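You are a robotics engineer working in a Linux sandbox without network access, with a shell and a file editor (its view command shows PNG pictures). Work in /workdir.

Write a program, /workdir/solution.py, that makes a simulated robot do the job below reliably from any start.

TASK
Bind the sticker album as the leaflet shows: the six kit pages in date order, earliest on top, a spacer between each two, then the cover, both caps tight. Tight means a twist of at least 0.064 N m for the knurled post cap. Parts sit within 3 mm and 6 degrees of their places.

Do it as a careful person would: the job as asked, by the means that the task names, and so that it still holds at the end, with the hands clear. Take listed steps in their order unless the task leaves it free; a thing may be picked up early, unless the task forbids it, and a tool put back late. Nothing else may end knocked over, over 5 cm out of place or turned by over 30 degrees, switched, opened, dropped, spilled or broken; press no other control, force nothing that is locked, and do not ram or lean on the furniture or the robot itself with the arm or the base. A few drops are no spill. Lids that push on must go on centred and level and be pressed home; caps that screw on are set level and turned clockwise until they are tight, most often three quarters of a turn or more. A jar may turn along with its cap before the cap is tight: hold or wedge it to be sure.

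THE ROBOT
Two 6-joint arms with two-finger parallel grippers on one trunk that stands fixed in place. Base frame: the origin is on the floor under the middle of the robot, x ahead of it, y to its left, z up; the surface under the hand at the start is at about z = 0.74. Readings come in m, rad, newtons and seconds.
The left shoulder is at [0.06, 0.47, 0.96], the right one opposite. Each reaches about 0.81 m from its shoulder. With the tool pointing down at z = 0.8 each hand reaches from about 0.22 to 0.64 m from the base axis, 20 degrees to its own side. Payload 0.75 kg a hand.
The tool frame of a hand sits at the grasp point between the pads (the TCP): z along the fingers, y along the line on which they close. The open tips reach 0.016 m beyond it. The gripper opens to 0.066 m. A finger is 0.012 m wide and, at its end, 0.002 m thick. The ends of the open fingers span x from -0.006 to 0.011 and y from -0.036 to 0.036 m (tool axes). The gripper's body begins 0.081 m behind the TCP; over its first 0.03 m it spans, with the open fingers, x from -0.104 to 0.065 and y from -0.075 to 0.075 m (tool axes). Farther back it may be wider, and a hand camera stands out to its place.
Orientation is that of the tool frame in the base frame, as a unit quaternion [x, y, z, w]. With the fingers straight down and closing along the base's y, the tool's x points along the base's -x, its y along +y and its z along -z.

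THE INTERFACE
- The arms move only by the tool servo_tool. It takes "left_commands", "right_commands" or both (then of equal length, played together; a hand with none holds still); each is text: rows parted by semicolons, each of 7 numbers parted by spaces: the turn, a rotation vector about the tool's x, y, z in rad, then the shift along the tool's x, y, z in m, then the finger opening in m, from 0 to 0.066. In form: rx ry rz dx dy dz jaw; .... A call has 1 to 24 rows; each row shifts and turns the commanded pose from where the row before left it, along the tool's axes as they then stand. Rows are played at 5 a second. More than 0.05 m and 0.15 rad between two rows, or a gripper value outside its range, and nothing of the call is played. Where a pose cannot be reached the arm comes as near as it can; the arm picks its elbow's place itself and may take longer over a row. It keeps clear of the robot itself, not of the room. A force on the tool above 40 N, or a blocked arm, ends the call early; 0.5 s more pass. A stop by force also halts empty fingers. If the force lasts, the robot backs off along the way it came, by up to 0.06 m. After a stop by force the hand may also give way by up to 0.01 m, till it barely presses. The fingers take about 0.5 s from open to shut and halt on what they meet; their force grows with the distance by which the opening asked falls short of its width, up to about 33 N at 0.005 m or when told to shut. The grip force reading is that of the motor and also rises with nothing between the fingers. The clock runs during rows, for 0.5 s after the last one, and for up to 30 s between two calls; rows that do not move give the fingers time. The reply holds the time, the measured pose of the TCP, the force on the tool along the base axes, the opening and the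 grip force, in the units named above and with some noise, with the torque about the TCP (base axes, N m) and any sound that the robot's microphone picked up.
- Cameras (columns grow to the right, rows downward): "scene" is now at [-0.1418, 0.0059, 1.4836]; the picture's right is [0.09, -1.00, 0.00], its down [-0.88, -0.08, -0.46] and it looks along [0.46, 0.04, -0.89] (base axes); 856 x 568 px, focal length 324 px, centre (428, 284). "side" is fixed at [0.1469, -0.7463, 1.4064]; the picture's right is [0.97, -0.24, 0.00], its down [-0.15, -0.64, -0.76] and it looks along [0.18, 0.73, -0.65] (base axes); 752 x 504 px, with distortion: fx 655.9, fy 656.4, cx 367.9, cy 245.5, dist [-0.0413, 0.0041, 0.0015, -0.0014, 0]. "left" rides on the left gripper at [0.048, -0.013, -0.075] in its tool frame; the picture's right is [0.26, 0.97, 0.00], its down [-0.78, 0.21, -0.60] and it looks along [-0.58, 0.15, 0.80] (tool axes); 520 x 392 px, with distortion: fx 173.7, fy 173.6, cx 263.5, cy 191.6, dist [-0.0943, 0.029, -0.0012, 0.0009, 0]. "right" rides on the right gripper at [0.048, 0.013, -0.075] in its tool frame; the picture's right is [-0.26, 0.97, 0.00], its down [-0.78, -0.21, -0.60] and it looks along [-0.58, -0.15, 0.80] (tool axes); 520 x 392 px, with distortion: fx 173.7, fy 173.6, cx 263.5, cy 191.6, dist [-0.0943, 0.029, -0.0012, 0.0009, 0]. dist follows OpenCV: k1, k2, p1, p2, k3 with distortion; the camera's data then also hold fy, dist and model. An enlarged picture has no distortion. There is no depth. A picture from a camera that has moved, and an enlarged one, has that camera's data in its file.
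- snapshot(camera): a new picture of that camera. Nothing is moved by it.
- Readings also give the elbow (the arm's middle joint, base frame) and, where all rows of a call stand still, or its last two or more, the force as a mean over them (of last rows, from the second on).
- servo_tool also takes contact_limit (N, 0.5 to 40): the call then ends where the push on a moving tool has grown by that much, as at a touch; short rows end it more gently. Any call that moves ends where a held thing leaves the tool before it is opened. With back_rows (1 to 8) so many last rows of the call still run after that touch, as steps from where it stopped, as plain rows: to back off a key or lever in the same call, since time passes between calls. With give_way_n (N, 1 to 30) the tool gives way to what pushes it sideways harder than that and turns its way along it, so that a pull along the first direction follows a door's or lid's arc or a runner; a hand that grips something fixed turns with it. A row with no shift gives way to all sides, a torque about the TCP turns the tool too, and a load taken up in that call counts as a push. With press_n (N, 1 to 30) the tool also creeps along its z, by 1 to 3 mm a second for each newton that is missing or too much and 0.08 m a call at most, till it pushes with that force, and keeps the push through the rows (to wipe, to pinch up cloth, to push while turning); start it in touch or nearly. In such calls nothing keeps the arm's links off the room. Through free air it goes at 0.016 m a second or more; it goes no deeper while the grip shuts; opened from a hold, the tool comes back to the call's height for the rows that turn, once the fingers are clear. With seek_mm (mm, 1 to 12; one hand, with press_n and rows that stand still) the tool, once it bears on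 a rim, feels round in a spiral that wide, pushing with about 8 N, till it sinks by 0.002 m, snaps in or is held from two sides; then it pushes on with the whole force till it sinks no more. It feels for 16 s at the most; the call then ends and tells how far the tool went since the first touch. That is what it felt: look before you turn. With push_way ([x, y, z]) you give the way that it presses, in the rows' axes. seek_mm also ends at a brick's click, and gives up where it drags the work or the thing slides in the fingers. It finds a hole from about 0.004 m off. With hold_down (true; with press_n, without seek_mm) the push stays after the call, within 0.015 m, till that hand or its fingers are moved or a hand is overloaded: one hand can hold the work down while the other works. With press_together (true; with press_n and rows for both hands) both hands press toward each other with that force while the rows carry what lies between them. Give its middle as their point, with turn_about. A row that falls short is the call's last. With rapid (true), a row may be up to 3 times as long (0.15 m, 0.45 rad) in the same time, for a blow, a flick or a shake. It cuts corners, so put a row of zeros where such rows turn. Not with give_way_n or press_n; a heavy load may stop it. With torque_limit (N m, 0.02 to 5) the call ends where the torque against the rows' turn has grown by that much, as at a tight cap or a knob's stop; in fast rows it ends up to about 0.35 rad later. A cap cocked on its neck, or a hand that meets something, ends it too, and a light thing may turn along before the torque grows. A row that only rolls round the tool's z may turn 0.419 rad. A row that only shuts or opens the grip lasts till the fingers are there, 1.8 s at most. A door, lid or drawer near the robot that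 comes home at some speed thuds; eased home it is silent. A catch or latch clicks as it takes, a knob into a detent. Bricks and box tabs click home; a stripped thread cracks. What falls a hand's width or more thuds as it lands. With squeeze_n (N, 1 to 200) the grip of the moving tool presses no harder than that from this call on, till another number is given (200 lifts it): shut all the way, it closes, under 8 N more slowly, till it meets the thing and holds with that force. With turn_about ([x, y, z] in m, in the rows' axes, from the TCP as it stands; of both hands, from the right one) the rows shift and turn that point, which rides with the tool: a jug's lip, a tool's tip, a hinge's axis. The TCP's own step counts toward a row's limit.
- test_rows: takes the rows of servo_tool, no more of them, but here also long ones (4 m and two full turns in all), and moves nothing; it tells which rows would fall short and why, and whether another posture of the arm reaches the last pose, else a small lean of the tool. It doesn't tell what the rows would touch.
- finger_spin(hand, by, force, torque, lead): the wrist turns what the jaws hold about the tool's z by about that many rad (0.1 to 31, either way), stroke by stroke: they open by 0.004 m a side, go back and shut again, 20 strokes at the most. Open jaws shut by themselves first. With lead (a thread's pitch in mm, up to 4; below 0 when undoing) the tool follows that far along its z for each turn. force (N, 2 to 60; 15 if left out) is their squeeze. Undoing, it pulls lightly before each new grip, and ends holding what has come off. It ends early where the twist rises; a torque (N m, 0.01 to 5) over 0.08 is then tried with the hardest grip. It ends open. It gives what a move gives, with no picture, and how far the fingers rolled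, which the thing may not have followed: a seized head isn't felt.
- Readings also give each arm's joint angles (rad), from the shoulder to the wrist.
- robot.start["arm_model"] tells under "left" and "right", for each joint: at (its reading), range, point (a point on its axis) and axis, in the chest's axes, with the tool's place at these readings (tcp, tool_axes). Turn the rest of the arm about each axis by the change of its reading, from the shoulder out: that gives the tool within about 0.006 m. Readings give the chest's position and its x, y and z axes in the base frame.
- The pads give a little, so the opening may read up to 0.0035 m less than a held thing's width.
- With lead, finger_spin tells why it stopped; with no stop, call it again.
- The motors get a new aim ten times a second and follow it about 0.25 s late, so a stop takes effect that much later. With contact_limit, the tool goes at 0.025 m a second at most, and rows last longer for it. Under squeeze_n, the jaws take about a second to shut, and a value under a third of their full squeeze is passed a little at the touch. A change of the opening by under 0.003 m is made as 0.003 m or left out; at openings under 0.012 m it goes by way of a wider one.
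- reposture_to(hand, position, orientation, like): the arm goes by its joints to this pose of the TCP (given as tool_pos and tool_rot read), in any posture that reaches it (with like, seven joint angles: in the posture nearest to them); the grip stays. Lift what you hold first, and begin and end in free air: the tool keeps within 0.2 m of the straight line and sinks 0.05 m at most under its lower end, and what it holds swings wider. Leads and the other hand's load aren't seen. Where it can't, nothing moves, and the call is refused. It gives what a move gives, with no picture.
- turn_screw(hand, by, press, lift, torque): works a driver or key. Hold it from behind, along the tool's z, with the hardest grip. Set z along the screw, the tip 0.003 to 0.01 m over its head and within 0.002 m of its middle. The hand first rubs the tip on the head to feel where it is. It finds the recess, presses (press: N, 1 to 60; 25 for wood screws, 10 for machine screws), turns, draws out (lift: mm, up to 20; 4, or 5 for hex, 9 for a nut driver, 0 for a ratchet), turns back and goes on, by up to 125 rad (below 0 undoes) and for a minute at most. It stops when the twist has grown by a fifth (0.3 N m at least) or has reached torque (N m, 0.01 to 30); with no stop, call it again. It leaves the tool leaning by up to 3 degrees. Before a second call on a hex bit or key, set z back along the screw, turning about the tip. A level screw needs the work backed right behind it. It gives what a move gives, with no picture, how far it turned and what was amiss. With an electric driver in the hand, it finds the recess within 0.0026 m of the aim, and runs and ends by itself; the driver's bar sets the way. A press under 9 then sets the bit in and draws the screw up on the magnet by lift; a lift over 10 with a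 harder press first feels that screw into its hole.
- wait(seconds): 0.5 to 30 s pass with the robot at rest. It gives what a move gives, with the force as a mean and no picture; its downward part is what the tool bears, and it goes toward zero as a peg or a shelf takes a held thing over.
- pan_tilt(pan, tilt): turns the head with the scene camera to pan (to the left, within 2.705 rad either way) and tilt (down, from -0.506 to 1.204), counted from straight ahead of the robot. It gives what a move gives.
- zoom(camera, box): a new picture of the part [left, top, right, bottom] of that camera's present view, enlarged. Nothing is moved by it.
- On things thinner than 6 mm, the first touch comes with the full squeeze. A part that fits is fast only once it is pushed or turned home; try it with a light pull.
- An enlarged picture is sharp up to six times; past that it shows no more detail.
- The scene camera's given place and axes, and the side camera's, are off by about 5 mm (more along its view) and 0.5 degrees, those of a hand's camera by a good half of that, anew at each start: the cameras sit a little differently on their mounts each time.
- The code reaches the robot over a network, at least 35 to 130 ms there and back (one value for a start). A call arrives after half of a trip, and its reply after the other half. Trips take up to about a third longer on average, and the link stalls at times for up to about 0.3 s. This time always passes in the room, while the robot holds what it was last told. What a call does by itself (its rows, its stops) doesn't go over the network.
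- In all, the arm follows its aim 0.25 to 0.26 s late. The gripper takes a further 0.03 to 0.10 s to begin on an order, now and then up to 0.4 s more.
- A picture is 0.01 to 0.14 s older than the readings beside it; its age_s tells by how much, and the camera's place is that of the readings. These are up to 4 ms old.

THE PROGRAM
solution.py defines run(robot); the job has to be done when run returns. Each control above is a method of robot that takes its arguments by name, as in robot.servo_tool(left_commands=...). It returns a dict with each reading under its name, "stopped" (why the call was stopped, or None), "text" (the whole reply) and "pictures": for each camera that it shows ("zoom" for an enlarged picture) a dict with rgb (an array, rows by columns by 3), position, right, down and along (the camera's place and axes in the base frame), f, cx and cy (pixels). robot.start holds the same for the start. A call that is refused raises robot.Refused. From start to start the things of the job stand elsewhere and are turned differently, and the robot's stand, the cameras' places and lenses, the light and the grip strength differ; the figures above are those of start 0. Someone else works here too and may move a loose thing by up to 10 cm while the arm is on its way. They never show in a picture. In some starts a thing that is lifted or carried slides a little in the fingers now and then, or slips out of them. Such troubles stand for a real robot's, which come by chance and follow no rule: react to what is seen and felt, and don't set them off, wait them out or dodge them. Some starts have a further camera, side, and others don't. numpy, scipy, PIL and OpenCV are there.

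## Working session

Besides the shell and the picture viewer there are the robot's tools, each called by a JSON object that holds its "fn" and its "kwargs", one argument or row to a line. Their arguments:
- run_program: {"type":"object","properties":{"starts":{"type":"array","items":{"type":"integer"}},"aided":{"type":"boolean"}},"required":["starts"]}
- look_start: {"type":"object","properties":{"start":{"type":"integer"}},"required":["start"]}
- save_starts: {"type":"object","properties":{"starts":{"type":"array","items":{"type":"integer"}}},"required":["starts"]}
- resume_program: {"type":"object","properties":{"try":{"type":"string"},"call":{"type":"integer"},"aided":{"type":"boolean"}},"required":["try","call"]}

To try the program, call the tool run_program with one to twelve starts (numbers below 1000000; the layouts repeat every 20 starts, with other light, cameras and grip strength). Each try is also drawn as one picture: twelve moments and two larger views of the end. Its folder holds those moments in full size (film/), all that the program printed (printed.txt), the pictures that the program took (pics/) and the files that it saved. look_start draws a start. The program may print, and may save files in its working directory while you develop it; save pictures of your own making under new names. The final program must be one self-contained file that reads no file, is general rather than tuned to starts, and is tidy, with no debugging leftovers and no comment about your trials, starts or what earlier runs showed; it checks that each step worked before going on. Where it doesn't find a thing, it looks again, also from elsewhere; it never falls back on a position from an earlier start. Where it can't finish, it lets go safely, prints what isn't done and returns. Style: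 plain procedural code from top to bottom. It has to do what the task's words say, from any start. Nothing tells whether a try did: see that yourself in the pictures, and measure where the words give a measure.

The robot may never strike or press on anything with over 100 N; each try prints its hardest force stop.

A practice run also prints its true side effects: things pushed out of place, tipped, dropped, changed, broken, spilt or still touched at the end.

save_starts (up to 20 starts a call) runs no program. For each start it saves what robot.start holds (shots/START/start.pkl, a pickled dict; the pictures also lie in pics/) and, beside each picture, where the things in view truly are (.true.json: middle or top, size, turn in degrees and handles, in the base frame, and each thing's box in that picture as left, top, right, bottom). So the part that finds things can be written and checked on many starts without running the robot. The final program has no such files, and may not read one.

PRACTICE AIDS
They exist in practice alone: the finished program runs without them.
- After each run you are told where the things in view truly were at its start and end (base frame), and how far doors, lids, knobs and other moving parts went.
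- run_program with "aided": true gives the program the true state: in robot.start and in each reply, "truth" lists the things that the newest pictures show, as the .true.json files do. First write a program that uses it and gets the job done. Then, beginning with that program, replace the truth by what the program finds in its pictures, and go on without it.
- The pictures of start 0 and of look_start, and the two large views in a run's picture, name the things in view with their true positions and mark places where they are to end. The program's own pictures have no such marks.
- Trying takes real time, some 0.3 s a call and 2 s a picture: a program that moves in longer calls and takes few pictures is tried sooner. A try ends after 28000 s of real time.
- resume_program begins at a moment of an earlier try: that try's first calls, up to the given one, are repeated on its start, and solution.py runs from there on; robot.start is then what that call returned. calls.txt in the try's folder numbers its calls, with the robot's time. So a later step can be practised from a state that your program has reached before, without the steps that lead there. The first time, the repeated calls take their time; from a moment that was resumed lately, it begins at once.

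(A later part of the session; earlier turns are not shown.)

```bash
cd /workdir && cat dev/c_arm.py dev/e_hand.py
```

```text
# ---------------------------------------------------------------- the arms
# An arm is steered by its "tips" frame: the tool's axes, at the middle between the fingertips.

JOINTS = [0, 1, 3, 4, 5, 6]
OPEN = 0.066
DOWN = np.diag([-1.0, 1.0, -1.0])
DEAD_BAND = np.array([2.5, 19.0, 8.0, 4.5, 4.5, 4.5]) * 1e-3      # half of each joint's friction lag, rad
SAG = np.array([0.0, 19.0, 8.0, 0.0, 0.0, 0.0]) * 1e-3            # the joint's mean offset from its aim
STIFFNESS = np.array([250.0, 250.0, 250.0, 28.0, 28.0, 28.0])     # N m per rad
WRIST_REACH = 0.597
LOCAL_ERROR = np.array([0.5 * MM] * 3 + [0.12 * DEG] * 3)


def make_arm(start, name):
    model = start["arm_model"][name]
    chest = np.array(start["chest position"])
    axes = np.array(model["axis"])[JOINTS]
    arm = {"name": name, "at": np.array(model["at"])[JOINTS], "range": np.array(model["range"])[JOINTS],
           "axes": axes / np.linalg.norm(axes, axis=1)[:, None], "points": np.array(model["point"])[JOINTS] + chest,
           "home": pose(chest + model["tcp"], Rotation.from_matrix(np.transpose(model["tool_axes"])).as_matrix()),
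           "way": np.zeros(6), "lag": np.array([SAG + DEAD_BAND, SAG - DEAD_BAND]), "synced": False, "jaw": OPEN, "held": None, "tips": pose((0.003, 0, 0.016)),
           "known": False, "parked": False}
    note_readings(arm, start)
    arm["aim"] = arm["read"]
    arm["mount"] = inv(arm["read"]) @ view_of(start["pictures"][name])["read"]
    # Errors of the readings: joint offsets, camera mount, stand, and a rest that changes from place to place.
    arm["error"] = np.zeros(24)
    arm["doubt"] = np.diag(np.r_[[0.01] * 3, 0.03, 0.02, 0.08, [0.003] * 3, [0.008] * 3,
                                 [0.012] * 3, [0.008] * 3, LOCAL_ERROR] ** 2)
    arm["last_look"] = arm["read"]
    return arm


def forward(arm, q):
    """Tool pose and Jacobian at joint angles q."""
    T, axes, points = np.eye(4), [], []
    for axis, point, turn in zip(arm["axes"], arm["points"], rot(arm["axes"] * (q - arm["at"])[:, None])):
        axes.append(T[:3, :3] @ axis)
        points.append(apply(T, point))
        T = T @ pose(point - turn @ point, turn)
    T = T @ arm["home"]
    return T, np.vstack([np.cross(axes, T[:3, 3] - np.array(points)).T, np.transpose(axes)])


def joints_for(arm, T, q):
    for _ in range(30):
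        now, J = forward(arm, q)
        miss = gap(T, now)
        if abs(miss).max() < 2e-6:
            break
        step = np.linalg.solve(J.T @ J + 1e-7 * np.eye(6), J.T @ miss)
        q = q + step * min(1.0, 0.3 / abs(step).max())
        q[2] = max(q[2], 0.1)
    return q


def note_readings(arm, reply):
    name = arm["name"]
    arm["read"] = pose(reply[name + "_tool_pos"], Rotation.from_quat(reply[name + "_tool_rot"]).as_matrix())
    arm["q"] = joints_for(arm, arm["read"], np.array(reply[name + "_joint angles"])[JOINTS])
    arm["width"] = reply[name + "_gripper_width"]
    arm["force"] = np.array(reply[name + "_contact_force"])
    arm["torque"] = np.array(reply[name + "_torque"])


def error_map(arm, q):
    """How the errors of the readings shift and turn the tool at joint angles q."""
    T, J = forward(arm, q)
    stand = np.eye(6)
    stand[:3, 3:] = np.cross(np.eye(3), T[:3, 3] - (0.45, 0.0, MAT_Z)).T
    return np.hstack([J, np.kron(np.eye(2), T[:3, :3]), stand, np.eye(6)])


def true_tool(arm):
    return nudged(arm["read"], error_map(arm, arm["q"]) @ arm["error"])


def tips_of(arm):
    return true_tool(arm) @ arm["tips"]


def camera_of(arm):
    return true_tool(arm) @ arm["mount"]


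def joints_at(arm, tips, q):
    """The joint readings at which the fingertips truly have this pose."""
    tool = tips @ inv(arm["tips"])
    for _ in range(2):
        q = joints_for(arm, nudged(tool, -error_map(arm, q) @ arm["error"]), q)
    return q


def learn_error(arm, tool, doubt):
    """Kalman update from a true tool pose that was seen with this covariance."""
    keep = np.ones(24)
    keep[18:] = np.exp(-np.linalg.norm(gap(arm["read"], arm["last_look"]) * [1, 1, 1, 0.2, 0.2, 0.2]) / 0.1 - 0.1)
    x = arm["error"] * keep
    P = arm["doubt"] * np.outer(keep, keep) + np.diag((1 - keep ** 2) * np.r_[np.zeros(18), LOCAL_ERROR] ** 2)
    A = error_map(arm, arm["q"])
    gain = P @ A.T @ np.linalg.inv(A @ P @ A.T + doubt)
    arm["error"] = x + gain @ (gap(tool, arm["read"]) - A @ x)
    arm["doubt"] = P - gain @ A @ P
    arm["last_look"], arm["known"] = arm["read"], True


def send(job, arm, aims, **options):
    """Play commanded tool poses as rows. Gives the reason if the robot stopped early."""
    for first in range(0, len(aims), 24):
        rows = []
        for aim in aims[first:first + 24]:
            step = inv(arm["aim"]) @ aim
            rows.append(" ".join("%.7f" % v for v in [*rotvec(step), *step[:3, 3], arm["jaw"]]))
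            arm["aim"] = aim
        reply = job["robot"].servo_tool(**{arm["name"] + "_commands": "; ".join(rows)}, **options)
        for each in job["arms"]:
            note_readings(each, reply)
        arm["parked"] = False
        if reply["stopped"]:
            print(arm["name"], "arm stopped:", reply["stopped"])
            arm["aim"], arm["way"], arm["synced"] = arm["read"], np.zeros(6), False
            return reply["stopped"]
    return None


def follow(job, arm, path, push=(0, 0, 0), grip_first=False):
    """Move through joint angles; each joint's aim leads by its friction lag and by what gives the tool this push (N)."""
    if any(q[2] < 0.25 or (q < arm["range"][:, 0]).any() or (q > arm["range"][:, 1] + 0.02).any() for q in path):
        raise Setback("the %s arm does not reach there" % arm["name"])
    aims, before, last = [arm["aim"]] * grip_first, arm["q"], arm["aim"]
    for q in path:
        arm["way"] = np.clip(arm["way"] + (q - before) / 0.003, -1, 1)
        lag = (arm["lag"] * (1 + np.outer([-1, 1], arm["way"])) / 2).sum(0)
        aim = forward(arm, q - lag + push @ forward(arm, q)[1][:3] / STIFFNESS)[0]
        whole = gap(aim, last)
        count = int(max(np.linalg.norm(whole[:3]) / 0.048, np.linalg.norm(whole[3:]) / 0.145)) + 1
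        aims += [nudged(last, whole * (k + 1) / count) for k in range(count)]
        before, last = q, aim
    return send(job, arm, aims)


def line(arm, waypoints, step):
    """Joint angles along straight lines from where the fingertips are through these poses."""
    path, here, q = [], tips_of(arm), arm["q"]
    for there in waypoints:
        whole = gap(there, here)
        count = int(max(np.linalg.norm(whole[:3]) / step, np.linalg.norm(whole[3:]) / 0.11)) + 1
        for k in range(count):
            q = joints_at(arm, nudged(here, whole * (k + 1) / count), q)
            path.append(q)
        here = there
    return path


def move(job, arm, *waypoints, step=0.03):
    return follow(job, arm, line(arm, waypoints, step))


def raised(T, height):
    return nudged(T, np.array([0, 0, height, 0, 0, 0]))


def at_height(T, z):
    return raised(T, z - T[2, 3])


def settle(job, arm, tips, trust=0.8):
    """Come down to a pose with every joint sliding, which ends far more exactly than a small step does."""
    q = joints_at(arm, tips, arm["q"])
    sinking = q - joints_at(arm, raised(tips, 0.010), q)
    way = np.where(abs(sinking) > 0.002, np.sign(sinking), [1, 1, -1, 1, -1, 1])
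    back = sinking + way * [0.010, 0.012, 0.014, 0.020, 0.020, 0.020]
    stop = follow(job, arm, [q - back * share for share in (1, 1, 0.66, 0.33, 0)])
    if not stop:
        arm["lag"] = arm["lag"] + trust * np.clip(arm["q"] - q, -0.03, 0.03)
    return stop


def set_jaw(job, arm, opening, **options):
    arm["jaw"] = opening
    return send(job, arm, [arm["aim"]] * 2, **options)


def leaning(yaw, pitch):
    """Tool axes with the fingers closing across the heading yaw and the wrist leaning back from it."""
    return rot([0, 0, yaw]) @ rot([0, -pitch, 0]) @ DOWN


def park(job, arm):
    if not arm["parked"]:
        here = tips_of(arm)
        side = np.sign(arm["points"][0, 1])
        move(job, arm, at_height(here, max(here[2, 3], MAT_Z + 0.11)), pose((0.27, 0.5 * side, 0.97), DOWN), step=0.04)
        if not arm["synced"]:
            reply = job["robot"].reposture_to(hand=arm["name"], position=arm["read"][:3, 3].tolist(),
                                              orientation=Rotation.from_matrix(arm["read"][:3, :3]).as_quat().tolist(),
                                              like=np.insert(arm["q"], 2, 0).tolist())
            arm["aim"], arm["way"], arm["synced"] = arm["read"], np.zeros(6), True
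            arm["lag"] = np.array([SAG + DEAD_BAND, SAG - DEAD_BAND])
            note_readings(arm, reply)
        arm["parked"] = True


# ---------------------------------------------------------------- the hand cameras

def finger_edges(width):
    """The outline of both fingertips in the tips frame: end, far inner edge and near outer edge."""
    rows = []
    for side in (-1, 1):
        near, far = (np.array([x, side * width / 2 / MM, 0]) for x in (5.07, -5.07))
        for start, way, into in ((near, far - near, (0, 0, -1)), (far, 14 * np.array([-0.351, side * 0.098, -1]), (1, 0, 0)),
                                 (near + (0, side * 1.6, 0), 8 * np.array([0.197, side * 0.448, -1]), (-1, 0, 0))):
            rows += [np.r_[(start + way * share) * MM, way * 0.1 * MM, into, WOOD_EDGE] for share in (0.25, 0.5, 0.75)]
    return np.array(rows)


def find_fingertips(job, arm):
    """Measure where the fingertips lie before the hand's camera, whose mount is known only roughly."""
    for opening in (0.045, 0.030, 0.056):
        set_jaw(job, arm, opening)
        edges = finger_edges(arm["width"])
        guess = inv(arm["mount"]) @ arm["tips"]
        view = zoom(job, arm["name"], apply(guess, corners((-0.022, 0.016, -0.012 - opening / 2, 0.012 + opening / 2), -0.004)))
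        fits = [fit_edges([view], edges, guess @ flat(x, y, 0), [0.004] * 3 + [0.3 * DEG] * 3, (0.004, 0.002, 0.001), guess)
                for x in (0, -0.003, 0.003) for y in (0, -0.003, 0.003)]
        T, _, _, fitted = max(fits, key=lambda fit: fit[3].sum())
        print(arm["name"], "tips", fitted.sum(), (arm["mount"] @ T)[:3, 3] / MM, rotvec(arm["mount"] @ T) / DEG)
        if fitted.mean() > 0.75:
            arm["tips"] = arm["mount"] @ T
            return
    raise Unfinished("the %s fingertips were not seen" % arm["name"])


def lying(job):
    """(name, pose) of all that lies on the board."""
    return [("back", job["back"]), *job["bound"].items(), *job["parts"].items()]


def board_colours(job):
    """Points scattered over the board and round it, and the colours that they should have."""
    spots = np.random.default_rng(0).uniform((-0.19, -0.39, 0), (0.19, 0.39, 0), (14000, 3))
    on_mat = (abs(spots[:, :2]) < MAT_HALF).all(1)
    points, colours = apply(job["board"], spots), np.where(on_mat[:, None], MAT, WOOD).astype(np.float32)
    for name, T in lying(job):
        local = apply(inv(T), points) / MM
        colour = paint(name, local[:, 0], local[:, 1])
        painted = ~np.isnan(colour[:, 0])
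        colours[painted], points[painted, 2] = colour[painted], T[2, 3] + OUTLINE[kind_of(name)][4] * MM
    return points, colours


def colour_guess(job, view, camera, pivot, blockers):
    """The pivot's rough pose in the camera's frame, from the colours of all that lies on the board."""
    points, colours = board_colours(job)
    near = np.random.default_rng(1).random(len(points)) < (0.15 / np.linalg.norm(points - camera[:3, 3], axis=1)) ** 2
    use = near & in_picture(view, project(view, apply(inv(camera), points)), -20) & ~hidden(points, camera[:3, 3], blockers)
    return search_colours(view, apply(inv(pivot), points[use][:1500]), colours[use][:1500], inv(camera) @ pivot,
                          np.array([0.007] * 3 + [3 * DEG] * 3))[0]


def look(job, arm):
    """Take a picture with the hand's camera and learn from the board in it where the hand truly is.

    Gives whether the board was made out, by edges that run both ways.
    """
    view = job["wide"][arm["name"]] = snapshot(job, arm["name"])
    arm["read"] = view["read"] @ inv(arm["mount"])
    camera = camera_of(arm)
    pivot = pose(tips_of(arm)[:3, 3])
    blockers = [(kind_of(name), T) for name, T in lying(job)]
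    if arm["held"]:
        blockers.append((kind_of(arm["held"]), tips_of(arm) @ arm["grip"]))
    edges = np.vstack([moved_edges(job["board"], EDGES["grid"]), moved_edges(job["back"], EDGES["stops"])]
                      + [moved_edges(T, EDGES[kind_of(name)]) for name, T in job["parts"].items()
                         if abs(T[2, 3] - MAT_Z - RISER) < 1e-4])
    edges = moved_edges(inv(pivot), edges[~hidden(edges[:, :3], camera[:3, 3], blockers)])
    edges = edges[in_picture(view, project(view, apply(inv(camera) @ pivot, edges[:, :3])), -40)]
    across = abs(edges[:, 6]) > abs(edges[:, 7])
    A = error_map(arm, arm["q"])[:3]
    unsure = np.sqrt(np.trace(A @ arm["doubt"] @ A.T)) > 0.002
    expected = inv(camera) @ pivot
    guess = expected if arm["known"] else colour_guess(job, view, camera, pivot, blockers)
    best, best_share = None, 0
    for number, (x, y) in enumerate(sorted([(x, y) for x in (0, -0.006, 0.006) for y in (0, -0.006, 0.006)], key=np.linalg.norm)):
        T, doubt, shown, fitted = fit_edges([view], edges, guess @ flat(x, y, 0), [0.005] * 3 + [2 * DEG] * 3, (0.004, 0.002, 0.0012), guess)
        share = min((fitted & way).sum() / ((shown & way).sum() + 6) for way in (across, ~across))
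        if share > best_share:
            best, best_share = (pivot @ inv(T) @ inv(arm["mount"]), doubt), share
            note = (number, [(int((shown & way).sum()), int((fitted & way).sum())) for way in (across, ~across)])
        if best_share > (0.6 if unsure else 0.45):
            break
    if best:
        print("  look", arm["name"], "%.2f" % best_share, unsure, number, note, "moved", (gap(best[0] @ arm["tips"], tips_of(arm)) / ([MM] * 3 + [DEG] * 3)).round(1),
              "sd", (np.sqrt(np.diag(best[1])) / ([MM] * 3 + [DEG] * 3)).round(2))
    if best_share > 0.3:
        learn_error(arm, best[0], 4 * best[1] + np.diag([0.1 * MM] * 3 + [0.03 * DEG] * 3) ** 2)
    return best_share > 0.3


def fit_near(views, camera, name, T, spread, pivot=0.0):
    """Pose of a part that lies or is held about at T, seen from close by, and the share of its edges that fit.

    The spread is that of shifts along the part's axes and of turns about the point at x = pivot.
    """
    kind, offset = kind_of(name), flat(pivot, 0, 0)
    guess = inv(camera) @ T @ offset
    if kind in ("spacer", "cap"):
        edges, reaches, views = EDGES["shaded spacer" if kind == "spacer" else kind], (0.0012, 0.0008, 0.0005), views[-1:]
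        upward = np.cross(inv(guess)[:3, 3], (0, 1, 0))
        variant = np.array([0, 1.7 * MM, 0, 0, 0, 0] if spread[1] > MM else [0, 0, 0, 0, 1.7 * spread[4], 0])
        starts = [guess @ pose(shift * upward / np.linalg.norm(upward) + way * variant[:3], way * variant[3:])
                  for shift in np.linspace(-0.005, 0.005, 9) for way in (0, -1, 1)]
    else:
        edges, reaches = EDGES[kind], (0.002, 0.001, 0.0007)
        x0, x1, y0, y1, top = OUTLINE[kind]
        spots = np.random.default_rng(0).uniform((x0, y0, top), (x1, y1, top), (1000, 3))
        colours = paint(name, spots[:, 0], spots[:, 1])
        painted = ~np.isnan(colours[:, 0])
        starts = [guess, search_colours(views[0], apply(inv(offset), spots[painted] * MM), colours[painted], guess, np.array(spread), 10)[0]]
    fits = [fit_edges(views, moved_edges(inv(offset), edges), start, spread, reaches, guess) for start in starts]
    U, _, shown, fitted = max(fits, key=lambda fit: fit[3].sum())
    return camera @ U @ inv(offset), fitted.sum() / max(shown.sum(), 0.4 * len(edges))
```

```bash
cd /workdir && cat dev/d_look.py dev/f_plan.py
```

```text
# ---------------------------------------------------------------- looking

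def snapshot(job, camera):
    return view_of(job["robot"].snapshot(camera=camera)["pictures"][camera])


def zoom(job, camera, points):
    """An enlarged picture of these points, given in the camera's frame."""
    wide = job["wide"][camera]
    height, width = wide["rgb"].shape[:2]
    pixels = np.clip(project(wide, np.asarray(points)), 0, (width - 1, height - 1))
    half = np.maximum(np.ptp(pixels, axis=0) / 2, (width / 14, height / 14))
    middle = np.clip((pixels.min(0) + pixels.max(0)) / 2, half, (width, height) - half)
    box = [int(v) for v in (*(middle - half), *(middle + half))]
    return view_of(job["robot"].zoom(camera=camera, box=box)["pictures"]["zoom"])


def corners(box, z=0.0):
    return np.array([[x, y, z] for x in box[:2] for y in box[2:4]])


def top_view(views, camera, frame, box, size):
    """The pictures redrawn as if seen from above, on the plane of frame; rows run along y, columns along x."""
    x, y = np.meshgrid(np.arange(box[0], box[1], size), np.arange(box[2], box[3], size))
    points = apply(inv(camera) @ frame, np.dstack([x, y, 0 * x]))
    total, count = np.zeros(x.shape + (3,), np.float32), np.zeros(x.shape + (1,), np.float32)
    for view in views:
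        pixels = project(view, points)
        blur = 0.35 * np.linalg.norm(pixels[len(x) // 2, 1] - pixels[len(x) // 2, 0]) + 0.1
        shown = in_picture(view, pixels)[..., None]
        total += sample(cv2.GaussianBlur(view["rgb"], (0, 0), blur), pixels) * shown
        count += shown
    return total / np.maximum(count, 1)


def find_board(job):
    """Find the blue mat with the scene camera, and that camera's true pose over it."""
    robot = job["robot"]
    for pan, tilt in ((0.0, 0.92), (0.25, 0.8), (-0.25, 1.05)):
        robot.pan_tilt(pan=pan, tilt=tilt)
        view = job["wide"]["scene"] = snapshot(job, "scene")
        box, size = (0.15, 0.95, -0.7, 0.7), 0.002
        red, _, blue = np.moveaxis(top_view([view], view["read"], flat(0, 0, MAT_Z), box, size), 2, 0)
        mask = cv2.morphologyEx(((blue > 1.2 * red + 4) & (blue > 35)).astype(np.uint8), cv2.MORPH_OPEN, np.ones((3, 3)))
        outlines = cv2.findContours(mask, cv2.RETR_EXTERNAL, cv2.CHAIN_APPROX_SIMPLE)[0]
        if not outlines:
            continue
        rim = cv2.boxPoints(cv2.minAreaRect(max(outlines, key=cv2.contourArea))) * size + (box[0], box[2])
        short = min(rim[1] - rim[0], rim[2] - rim[1], key=np.linalg.norm)
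        yaw = np.arctan(short[1] / short[0])
        board = flat(*rim.mean(0), MAT_Z, yaw) @ flat(np.linalg.norm(short) / 2 - MAT_HALF[0], 0, 0)
        job["board"], job["scene"] = board, view["read"]
        views = board_pictures(job)
        edges = np.vstack([EDGES["grid"], moved_edges(flat(*JIG_ON_MAT, 0), EDGES["stops"])])
        T, _, shown, fitted = fit_edges(views, edges, inv(view["read"]) @ board, [0.01] * 3 + [0.7 * DEG] * 3,
                                        (0.007, 0.004, 0.002, 0.0015))
        if fitted.sum() > 150 and fitted[edges[:, 9] == WOOD_EDGE].mean() > 0.5:
            seen = view["read"] @ T
            job["board"] = flat(seen[0, 3], seen[1, 3], MAT_Z, yaw_of(seen))
            job["scene"] = job["board"] @ inv(T)
            job["back"] = job["board"] @ flat(*JIG_ON_MAT, 0)
            return views
    raise Unfinished("the board was not found")


SURVEY_BOX = (-0.21, 0.23, -0.46, 0.46)


def board_pictures(job):
    x0, x1, y0, y1 = SURVEY_BOX
    return [zoom(job, "scene", apply(inv(job["scene"]) @ job["board"], corners(half)))
            for half in ((x0, x1, y0, 0.01), (x0, x1, -0.01, y1))]


def matches(image, name, size, count):
    """The best places (score, x, y, yaw) of a part's pattern in a top view of SURVEY_BOX."""
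    kind = kind_of(name)
    x0, x1, _, y1, _ = OUTLINE[kind]
    middle = (x0 + x1) / 2
    radius = int(np.hypot((x1 - x0) / 2 + 6, y1 + 6) * MM / size) + 1
    u, v = np.meshgrid(*[np.arange(-radius, radius + 1) * size / MM] * 2)
    channels = slice(0, 3 if kind == "cover" else 1)
    features = colour_features(image)[..., channels]
    energy = (features ** 2).sum(2)
    best, best_yaw = np.full(image.shape[:2], -1.0), np.zeros(image.shape[:2])
    for yaw in np.arange(0, 180 if kind == "spacer" else 360, 4) * DEG:
        x, y = middle + u * np.cos(yaw) + v * np.sin(yaw), v * np.cos(yaw) - u * np.sin(yaw)
        mask = inside(OUTLINE[kind], x, y, 5 if kind == "spacer" else 0).astype(np.float32)
        colour = paint(name, x, y)
        pattern = colour_features(np.where(np.isnan(colour), np.float32(MAT), colour))[..., channels]
        pattern = (pattern - pattern[mask > 0].mean(0)) * mask[..., None]
        product, spread = 0, cv2.filter2D(energy, -1, mask)
        for k in range(pattern.shape[2]):
            product = product + cv2.filter2D(features[..., k], -1, pattern[..., k])
            spread -= cv2.filter2D(features[..., k], -1, mask) ** 2 / mask.sum()
        score = product / np.sqrt((pattern ** 2).sum() * (np.maximum(spread, 0) + 200 * mask.sum()))
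        best_yaw[score > best] = yaw
        best = np.maximum(best, score)
    places = []
    for _ in range(count):
        row, column = np.unravel_index(best.argmax(), best.shape)
        yaw = wrap(best_yaw[row, column])
        centre = flat(SURVEY_BOX[0] + column * size, SURVEY_BOX[2] + row * size, 0, yaw)
        places.append((best[row, column], centre @ flat(-middle * MM, 0, 0)))
        cv2.circle(best, (int(column), int(row)), int(0.014 / size), -1, -1)
    return places


def fit_flat_part(views, camera, kind, T, spread, reaches=(0.004, 0.002, 0.001)):
    """Refine a part's pose T. Gives the pose, how many of its edges fitted, and their share of those in view."""
    centre = flat(EDGES[kind][:, 0].mean(), 0, 0)
    seen, _, shown, fitted = fit_edges(views, moved_edges(inv(centre), EDGES[kind]), inv(camera) @ T @ centre, spread, reaches)
    return camera @ seen @ inv(centre), fitted.sum(), fitted.sum() / max(shown.sum(), 1)


def frame_colour(views, camera, T):
    """A page's colour between its white panels, as a share of their white."""
    border = [[x, y, 4] for x in (-14.5, -43.8, -78.4, -112.5, -149) for y in range(-20, 21, 5)]
    white = [[x, y, 4] for x in (-49, -74, -83, -108, -117, -142) for y in range(-16, 17, 4)]
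    found = []
    for points in (border, white):
        pixels = [project(view, apply(inv(camera) @ T, np.array(points) * MM)) for view in views]
        found.append(np.median(np.vstack([sample(view["rgb"], p[:, None])[in_picture(view, p), 0]
                                          for view, p in zip(views, pixels)]), axis=0))
    return found[0] / found[1]


def hue_and_value(share):
    return np.r_[(share - share.mean()) / np.linalg.norm(share - share.mean()), share.max()]


def over_posts(job, T):
    """A pose seen by the scene camera, slid along the line of sight to the posts' line, in the back cover's frame."""
    ray = inv(job["back"])[:3, :3] @ (T[:3, 3] - job["scene"][:3, 3])
    local = inv(job["back"]) @ T
    return nudged(local, np.r_[-ray * local[0, 3] / ray[0], 0, 0, 0])


def on_posts(job, T):
    local = over_posts(job, T)
    return abs(local[1, 3]) < 0.004 and -0.002 < local[2, 3] < POST_TOP and abs(local[1, 0]) < 0.08


def centre_of(name, T):
    return apply(T, (sum(OUTLINE[kind_of(name)][:2]) / 2 * MM, 0, 0))


def covered(job, points, margin, things):
    """Which points lie over or under one of the things, each a (name, pose)."""
    result = np.zeros(points.shape[:-1], bool)
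    for name, T in things:
        local = apply(inv(T), points) / MM
        result |= inside(OUTLINE[kind_of(name)], local[..., 0], local[..., 1], margin / MM)
    return result


def levelled(job, views, name, T):
    """Depth is what the scene camera sees worst: put a part that lies level onto its riser or onto the mat."""
    middle = centre_of(name, T)
    on_riser = not job["risers"] or any(np.linalg.norm(centre_of(*riser)[:2] - middle[:2]) < 0.012 for riser in job["risers"])
    z = MAT_Z + RISER * on_riser
    if tilt_of(T) > 2 * DEG or abs(middle[2] - z) > 0.0055:
        return T
    ray = middle - job["scene"][:3, 3]
    guess = flat(*(T[:3, 3] + ray * (z - middle[2]) / ray[2])[:2], z, yaw_of(T))
    return fit_flat_part(views, job["scene"], kind_of(name), guess, [0.004, 0.004, 1e-5, 1e-4, 1e-4, 0.05], (0.002, 0.001))[0]


def find_flat_parts(job, views):
    """Poses of the pages, the cover and the spacers that lie about, by kind."""
    camera, size = job["scene"], 0.002
    image = top_view(views, camera, raised(job["board"], 0.010), SURVEY_BOX, size)
    found = {"page": [], "cover": [], "spacer": []}
    for name, count in (("red", 20), ("cover", 3), ("spacer", 12)):
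        kind = kind_of(name)
        tries = []
        for score, place in matches(image, name, size, count):
            if score > 0.45:
                guess = raised(job["board"] @ place, RISER - 0.001)
                turned = guess @ flat(2 * EDGES[kind][:, 0].mean(), 0, 0, np.pi)
                for T in (guess, turned) if kind == "page" else (guess,):
                    T, _, share = fit_flat_part(views, camera, kind, T, [0.004, 0.004, 0.004, 0.02, 0.02, 0.05])
                    tries.append((share + 0.2 * score, share, T))
        for _, share, T in sorted(tries, key=lambda t: -t[0]):
            apart = [np.linalg.norm(centre_of(name, T) - centre_of(name, U)) for U in found[kind]]
            if share > 0.5 and min(apart, default=1) > (0.015 if kind == "spacer" else 0.04):
                found[kind].append(T)
    return {kind: [levelled(job, views, kind, T) for T in poses if not on_posts(job, T)] for kind, poses in found.items()}


def find_caps(job, views, others):
    """Rough places of the brass caps that stand about."""
    size, frame = 0.001, raised(job["board"], CAP_HEIGHT / 2)
    red, green, blue = np.moveaxis(top_view(views, job["scene"], frame, SURVEY_BOX, size), 2, 0)
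    x, y = np.meshgrid(np.arange(*SURVEY_BOX[:2], size), np.arange(*SURVEY_BOX[2:], size))
    free = ~covered(job, apply(frame, np.dstack([x, y, 0 * x])), 0.006, others)
    brass = (blue < 0.55 * green) & (green > 0.62 * red) & (green < red) & (red > 30) & free
    shape = cv2.getStructuringElement(cv2.MORPH_ELLIPSE, (21, 17)).astype(np.float32)
    ring = np.pad(shape, 6) / shape.sum() * 1.4 - 0.4 / shape.sum()
    score = cv2.filter2D(brass.astype(np.float32), -1, ring)
    caps = []
    while score.max() > 0.35 and len(caps) < 2:
        row, column = np.unravel_index(score.argmax(), score.shape)
        print("cap score", score.max())
        caps.append(job["board"] @ flat(x[row, column], y[row, column], 0))
        cv2.circle(score, (int(column), int(row)), 14, 0, -1)
    return caps


def survey(job, views=None):
    """Find all loose parts with the scene camera."""
    if views is None:
        for arm in job["arms"]:
            park(job, arm)
        views = board_pictures(job)
    loose = find_flat_parts(job, views)
    parts = {"cover": T for T in loose["cover"][:1]}
    parts.update({"spacer %d" % k: T for k, T in enumerate(loose["spacer"])})
    names = [name for name in PAGES if name not in job["bound"]]
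    if loose["page"] and names:
        cost = [[np.linalg.norm(hue_and_value(frame_colour(views, job["scene"], T))
                                - hue_and_value(np.divide(PAGES[name][1], WHITE))) ** 2 for name in names] for T in loose["page"]]
        parts.update({names[n]: loose["page"][p] for p, n in zip(*linear_sum_assignment(cost)) if cost[p][n] < 0.4})
    job["risers"] = job["risers"] or list(parts.items())
    caps = find_caps(job, views, [("back", job["back"]), *parts.items()])
    job["parts"] = {**parts, **{"cap %d" % k: T for k, T in enumerate(caps)}}
    for n, T in job["parts"].items():
        L = inv(job["board"]) @ T
        print("   ", n, (L[:3, 3] / MM).round(1), (rotvec(L) / DEG).round(1), end=";")
    print()

# ---------------------------------------------------------------- what each arm can reach

GRIPPER = np.array([[x, y, z] for x in np.linspace(-0.104, 0.065, 9) for y in np.linspace(-0.075, 0.075, 7)
                    for z in (-0.097, -0.127)] + [[x, 0, z] for x in (-0.04, 0.04) for z in (-0.16, -0.2, -0.24)])
GRIP_PLACES = {"spacer": (0, -3), "page": (-70, -85, -100, -115), "cover": (-65, -80, -95, -110)}


def strain(job, arm, tips):
    """For each of a stack of poses: zero if easy, growing toward the limits of reach and room, infinite beyond."""
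    wrist = (tips @ inv(arm["tips"]) @ (0, 0, -0.1997, 1))[:, :3] - arm["error"][12:15] - arm["points"][1]
    distance = np.linalg.norm(wrist, axis=1)
    ahead = wrist * (1, 1, 0) / np.hypot(*wrist[:, :2].T)[:, None]
    forearm_slope = np.arccos(np.minimum(distance / 0.6058, 1)) - np.arcsin(wrist[:, 2] / distance)
    wrist_bend = np.arctan2(-tips[:, 2, 2], (tips[:, :3, 2] * ahead).sum(1)) - forearm_slope
    wrist_roll = abs(np.arctan2((tips[:, :3, 1] * ahead).sum(1), np.cross(ahead, tips[:, :3, 1])[:, 2]))
    points = GRIPPER @ np.swapaxes(tips[:, :3, :3], 1, 2) + tips[:, None, :3, 3]
    x, y, z = np.moveaxis(apply(inv(job["back"]), points), -1, 0)
    album = max([T[2, 3] - MAT_Z for T in job["bound"].values()], default=0)
    board = z - np.where(inside(OUTLINE["back"], x / MM, y / MM, 10), album, 0.006)
    platform = np.maximum(points[..., 0] - 0.18, points[..., 2] - 0.835)
    leaflet = 0.87 * (0.066 + 0.565 * z - x)
    room = np.minimum(board, np.minimum(platform, leaflet)).min(1)
    cost = (np.maximum(distance - 0.56, 0) / 0.02) ** 2 + (np.maximum(0.03 - room, 0) / 0.015) ** 2
    cost += (np.maximum(28 * DEG - wrist_bend, 0) / (8 * DEG)) ** 2 + 0.25 * wrist_roll ** 2
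    turned = (tips[:, 1, 1] < -0.1) | (wrist_roll > 158 * DEG)
    return np.where((distance < WRIST_REACH) & (room > 0.008) & (wrist_bend > 8 * DEG) & ~turned, cost, np.inf)


def cap_grip(pitch):
    """The fingertips' pose on a cap: the pads' middle on its axis, the tips clear of what it stands on."""
    return pose((0, 0, 0.0095 + 0.002 * np.sin(pitch)), leaning(0, pitch)) @ pose((0, 0, 0.0055))


def grips(name):
    """Ways to take a part: the fingertips' poses in its frame, and how awkward each is."""
    if kind_of(name) == "cap":
        pitches = np.arange(0, 49, 3)
        return np.array([cap_grip(pitch * DEG) for pitch in pitches]), (pitches / 20) ** 2
    places = GRIP_PLACES[kind_of(name)]
    choices = [(x, pitch) for x in places for pitch in range(0, 49, 3)]
    return (np.array([pose((x * MM, 0, 0), leaning(0, pitch * DEG)) for x, pitch in choices]),
            np.array([((pitch - 10) / 15) ** 2 + ((x - places[0]) / (4 if places[0] == 0 else 30)) ** 2 for x, pitch in choices]))


def grip_strain(job, arm, T, poses):
    return np.maximum(strain(job, arm, T @ poses), strain(job, arm, raised(T, 0.035) @ poses))


def floor_under(job, name, T, poses):
    """For each grip on a part at T, the height of the highest thing on which the open fingers would come down."""
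    side = OUTLINE[kind_of(name)][3]
    pads = np.array([[x, way * (side + y), 0] for x in (-10, -2, 6) for y in (1, 5, 9) for way in (-1, 1)]) * MM
    points = apply(T, poses[:, None, :3, 3] * (1, 0, 0) + pads)
    floor = np.full(len(poses), MAT_Z)
    for other, U in lying(job):
        if other != name:
            outline, local = OUTLINE[kind_of(other)], apply(inv(U), points)
            top = apply(U, local * (1, 1, 0) + (0, 0, outline[4] * MM))[..., 2]
            floor = np.maximum(floor, (top * inside(outline, local[..., 0] / MM, local[..., 1] / MM, 2)).max(1))
    return floor


def cramping(job, name, T, poses):
    """For each grip: nothing if the fingers get beside the part, much if something is in their way."""
    underside = apply(T, poses[:, :3, 3] * (1, 0, 0))[:, 2]
    return 40.0 * (floor_under(job, name, T, poses) > underside + 0.002)


def faces(name, T):
    """The poses that stand for the same placing of a part."""
    if kind_of(name) == "cap":
        return [flat(*T[:3, 3], yaw * DEG) for yaw in sorted(range(-90, 91, 15), key=abs)]
    return sorted([T, T @ flat(0, 0, 0, np.pi)], key=lambda U: -U[0, 0]) if kind_of(name) == "spacer" else [T]


def resting_places(job, name):
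    """Where a part can wait for the other hand: (cost, pose), on an empty riser or on the near side of the mat."""
    x0, x1, y0, y1, _ = OUTLINE[kind_of(name)]
    outline = np.array([[x, y, 0] for x in np.linspace(x0, x1, 2 + (x1 - x0) // 10) for y in np.linspace(y0, y1, 7)]) * MM
    middle = flat(-(x0 + x1) / 2 * MM, 0, 0)
    spots = np.array([job["board"] @ flat(x, y, 0, yaw * DEG) @ middle for x in np.arange(-0.151, -0.04, 0.004)
                      for y in np.arange(-0.2, 0.2, 0.01) for yaw in (0, -20, 20, -45, 45, -80, 80, -90, 90)])
    others = [thing for thing in lying(job) if thing[0] != name]
    points = outline @ np.swapaxes(spots[:, :3, :3], 1, 2) + spots[:, None, :3, 3]
    spots = spots[~(covered(job, points, 0.005, others + job["risers"]) | (points[..., 0] < 0.195)).any(1)]
    places = [(11, T) for T in spots[::1 + len(spots) // 300]]
    for first, T in job["risers"]:
        T = faces(first, T)[0]
        if kind_of(first) == kind_of(name) and not covered(job, apply(T, outline), 0.005, others).any():
            places.append((7, T))
    return places


def plan_carry(job, names, goal):
    """Choose among these parts, the arms and the grips: (name, arm, its pose, grip, where to, whether that is the goal).

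    A part that no arm can bring straight to its goal goes first to a place from which one can.
    """
    poses, awkward = grips(names[0])
    arms = job["arms"]
    starts = [(name, k, T, awkward + grip_strain(job, arm, T, poses) + cramping(job, name, T, poses))
              for name in names for T in faces(name, job["parts"][name]) for k, arm in enumerate(arms)]
    goals = [min(faces(names[0], goal), key=lambda U: (awkward + grip_strain(job, arm, U, poses)).min()) for arm in arms]
    ends = [grip_strain(job, arm, U, poses) for arm, U in zip(arms, goals)]
    options = [(cost + ends[k], name, k, T, goals[k]) for name, k, T, cost in starts]
    if min(option[0].min() for option in options) > 7 + 9 * (kind_of(names[0]) == "cap"):
        for detour, place in resting_places(job, names[0]):
            there = [grip_strain(job, arm, place, poses) + cramping(job, names[0], place, poses) for arm in arms]
            onward = detour + min((awkward + a + b).min() for a, b in zip(there, ends))
            options += [(onward + cost + there[k], name, k, T, place) for name, k, T, cost in starts]
    cost, name, k, T, target = min(options, key=lambda option: option[0].min())
    if cost.min() == np.inf:
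        raise Unfinished("the %s lies out of reach" % names[0])
    grip = poses[cost.argmin()]
    print("PLAN", name, arms[k]["name"], "cost %.1f" % cost.min(), "x %.0f pitch %.0f" % (grip[0, 3] / MM, np.arccos(-grip[2, 2]) / DEG),
          "direct yaws %.0f %.0f" % (yaw_of(T) / DEG, yaw_of(target) / DEG) if target is goals[k] else ((inv(job["board"]) @ target)[:3, 3].round(3), round(yaw_of(target) / DEG)))
    return name, arms[k], T, grip, target, target is goals[k]
```

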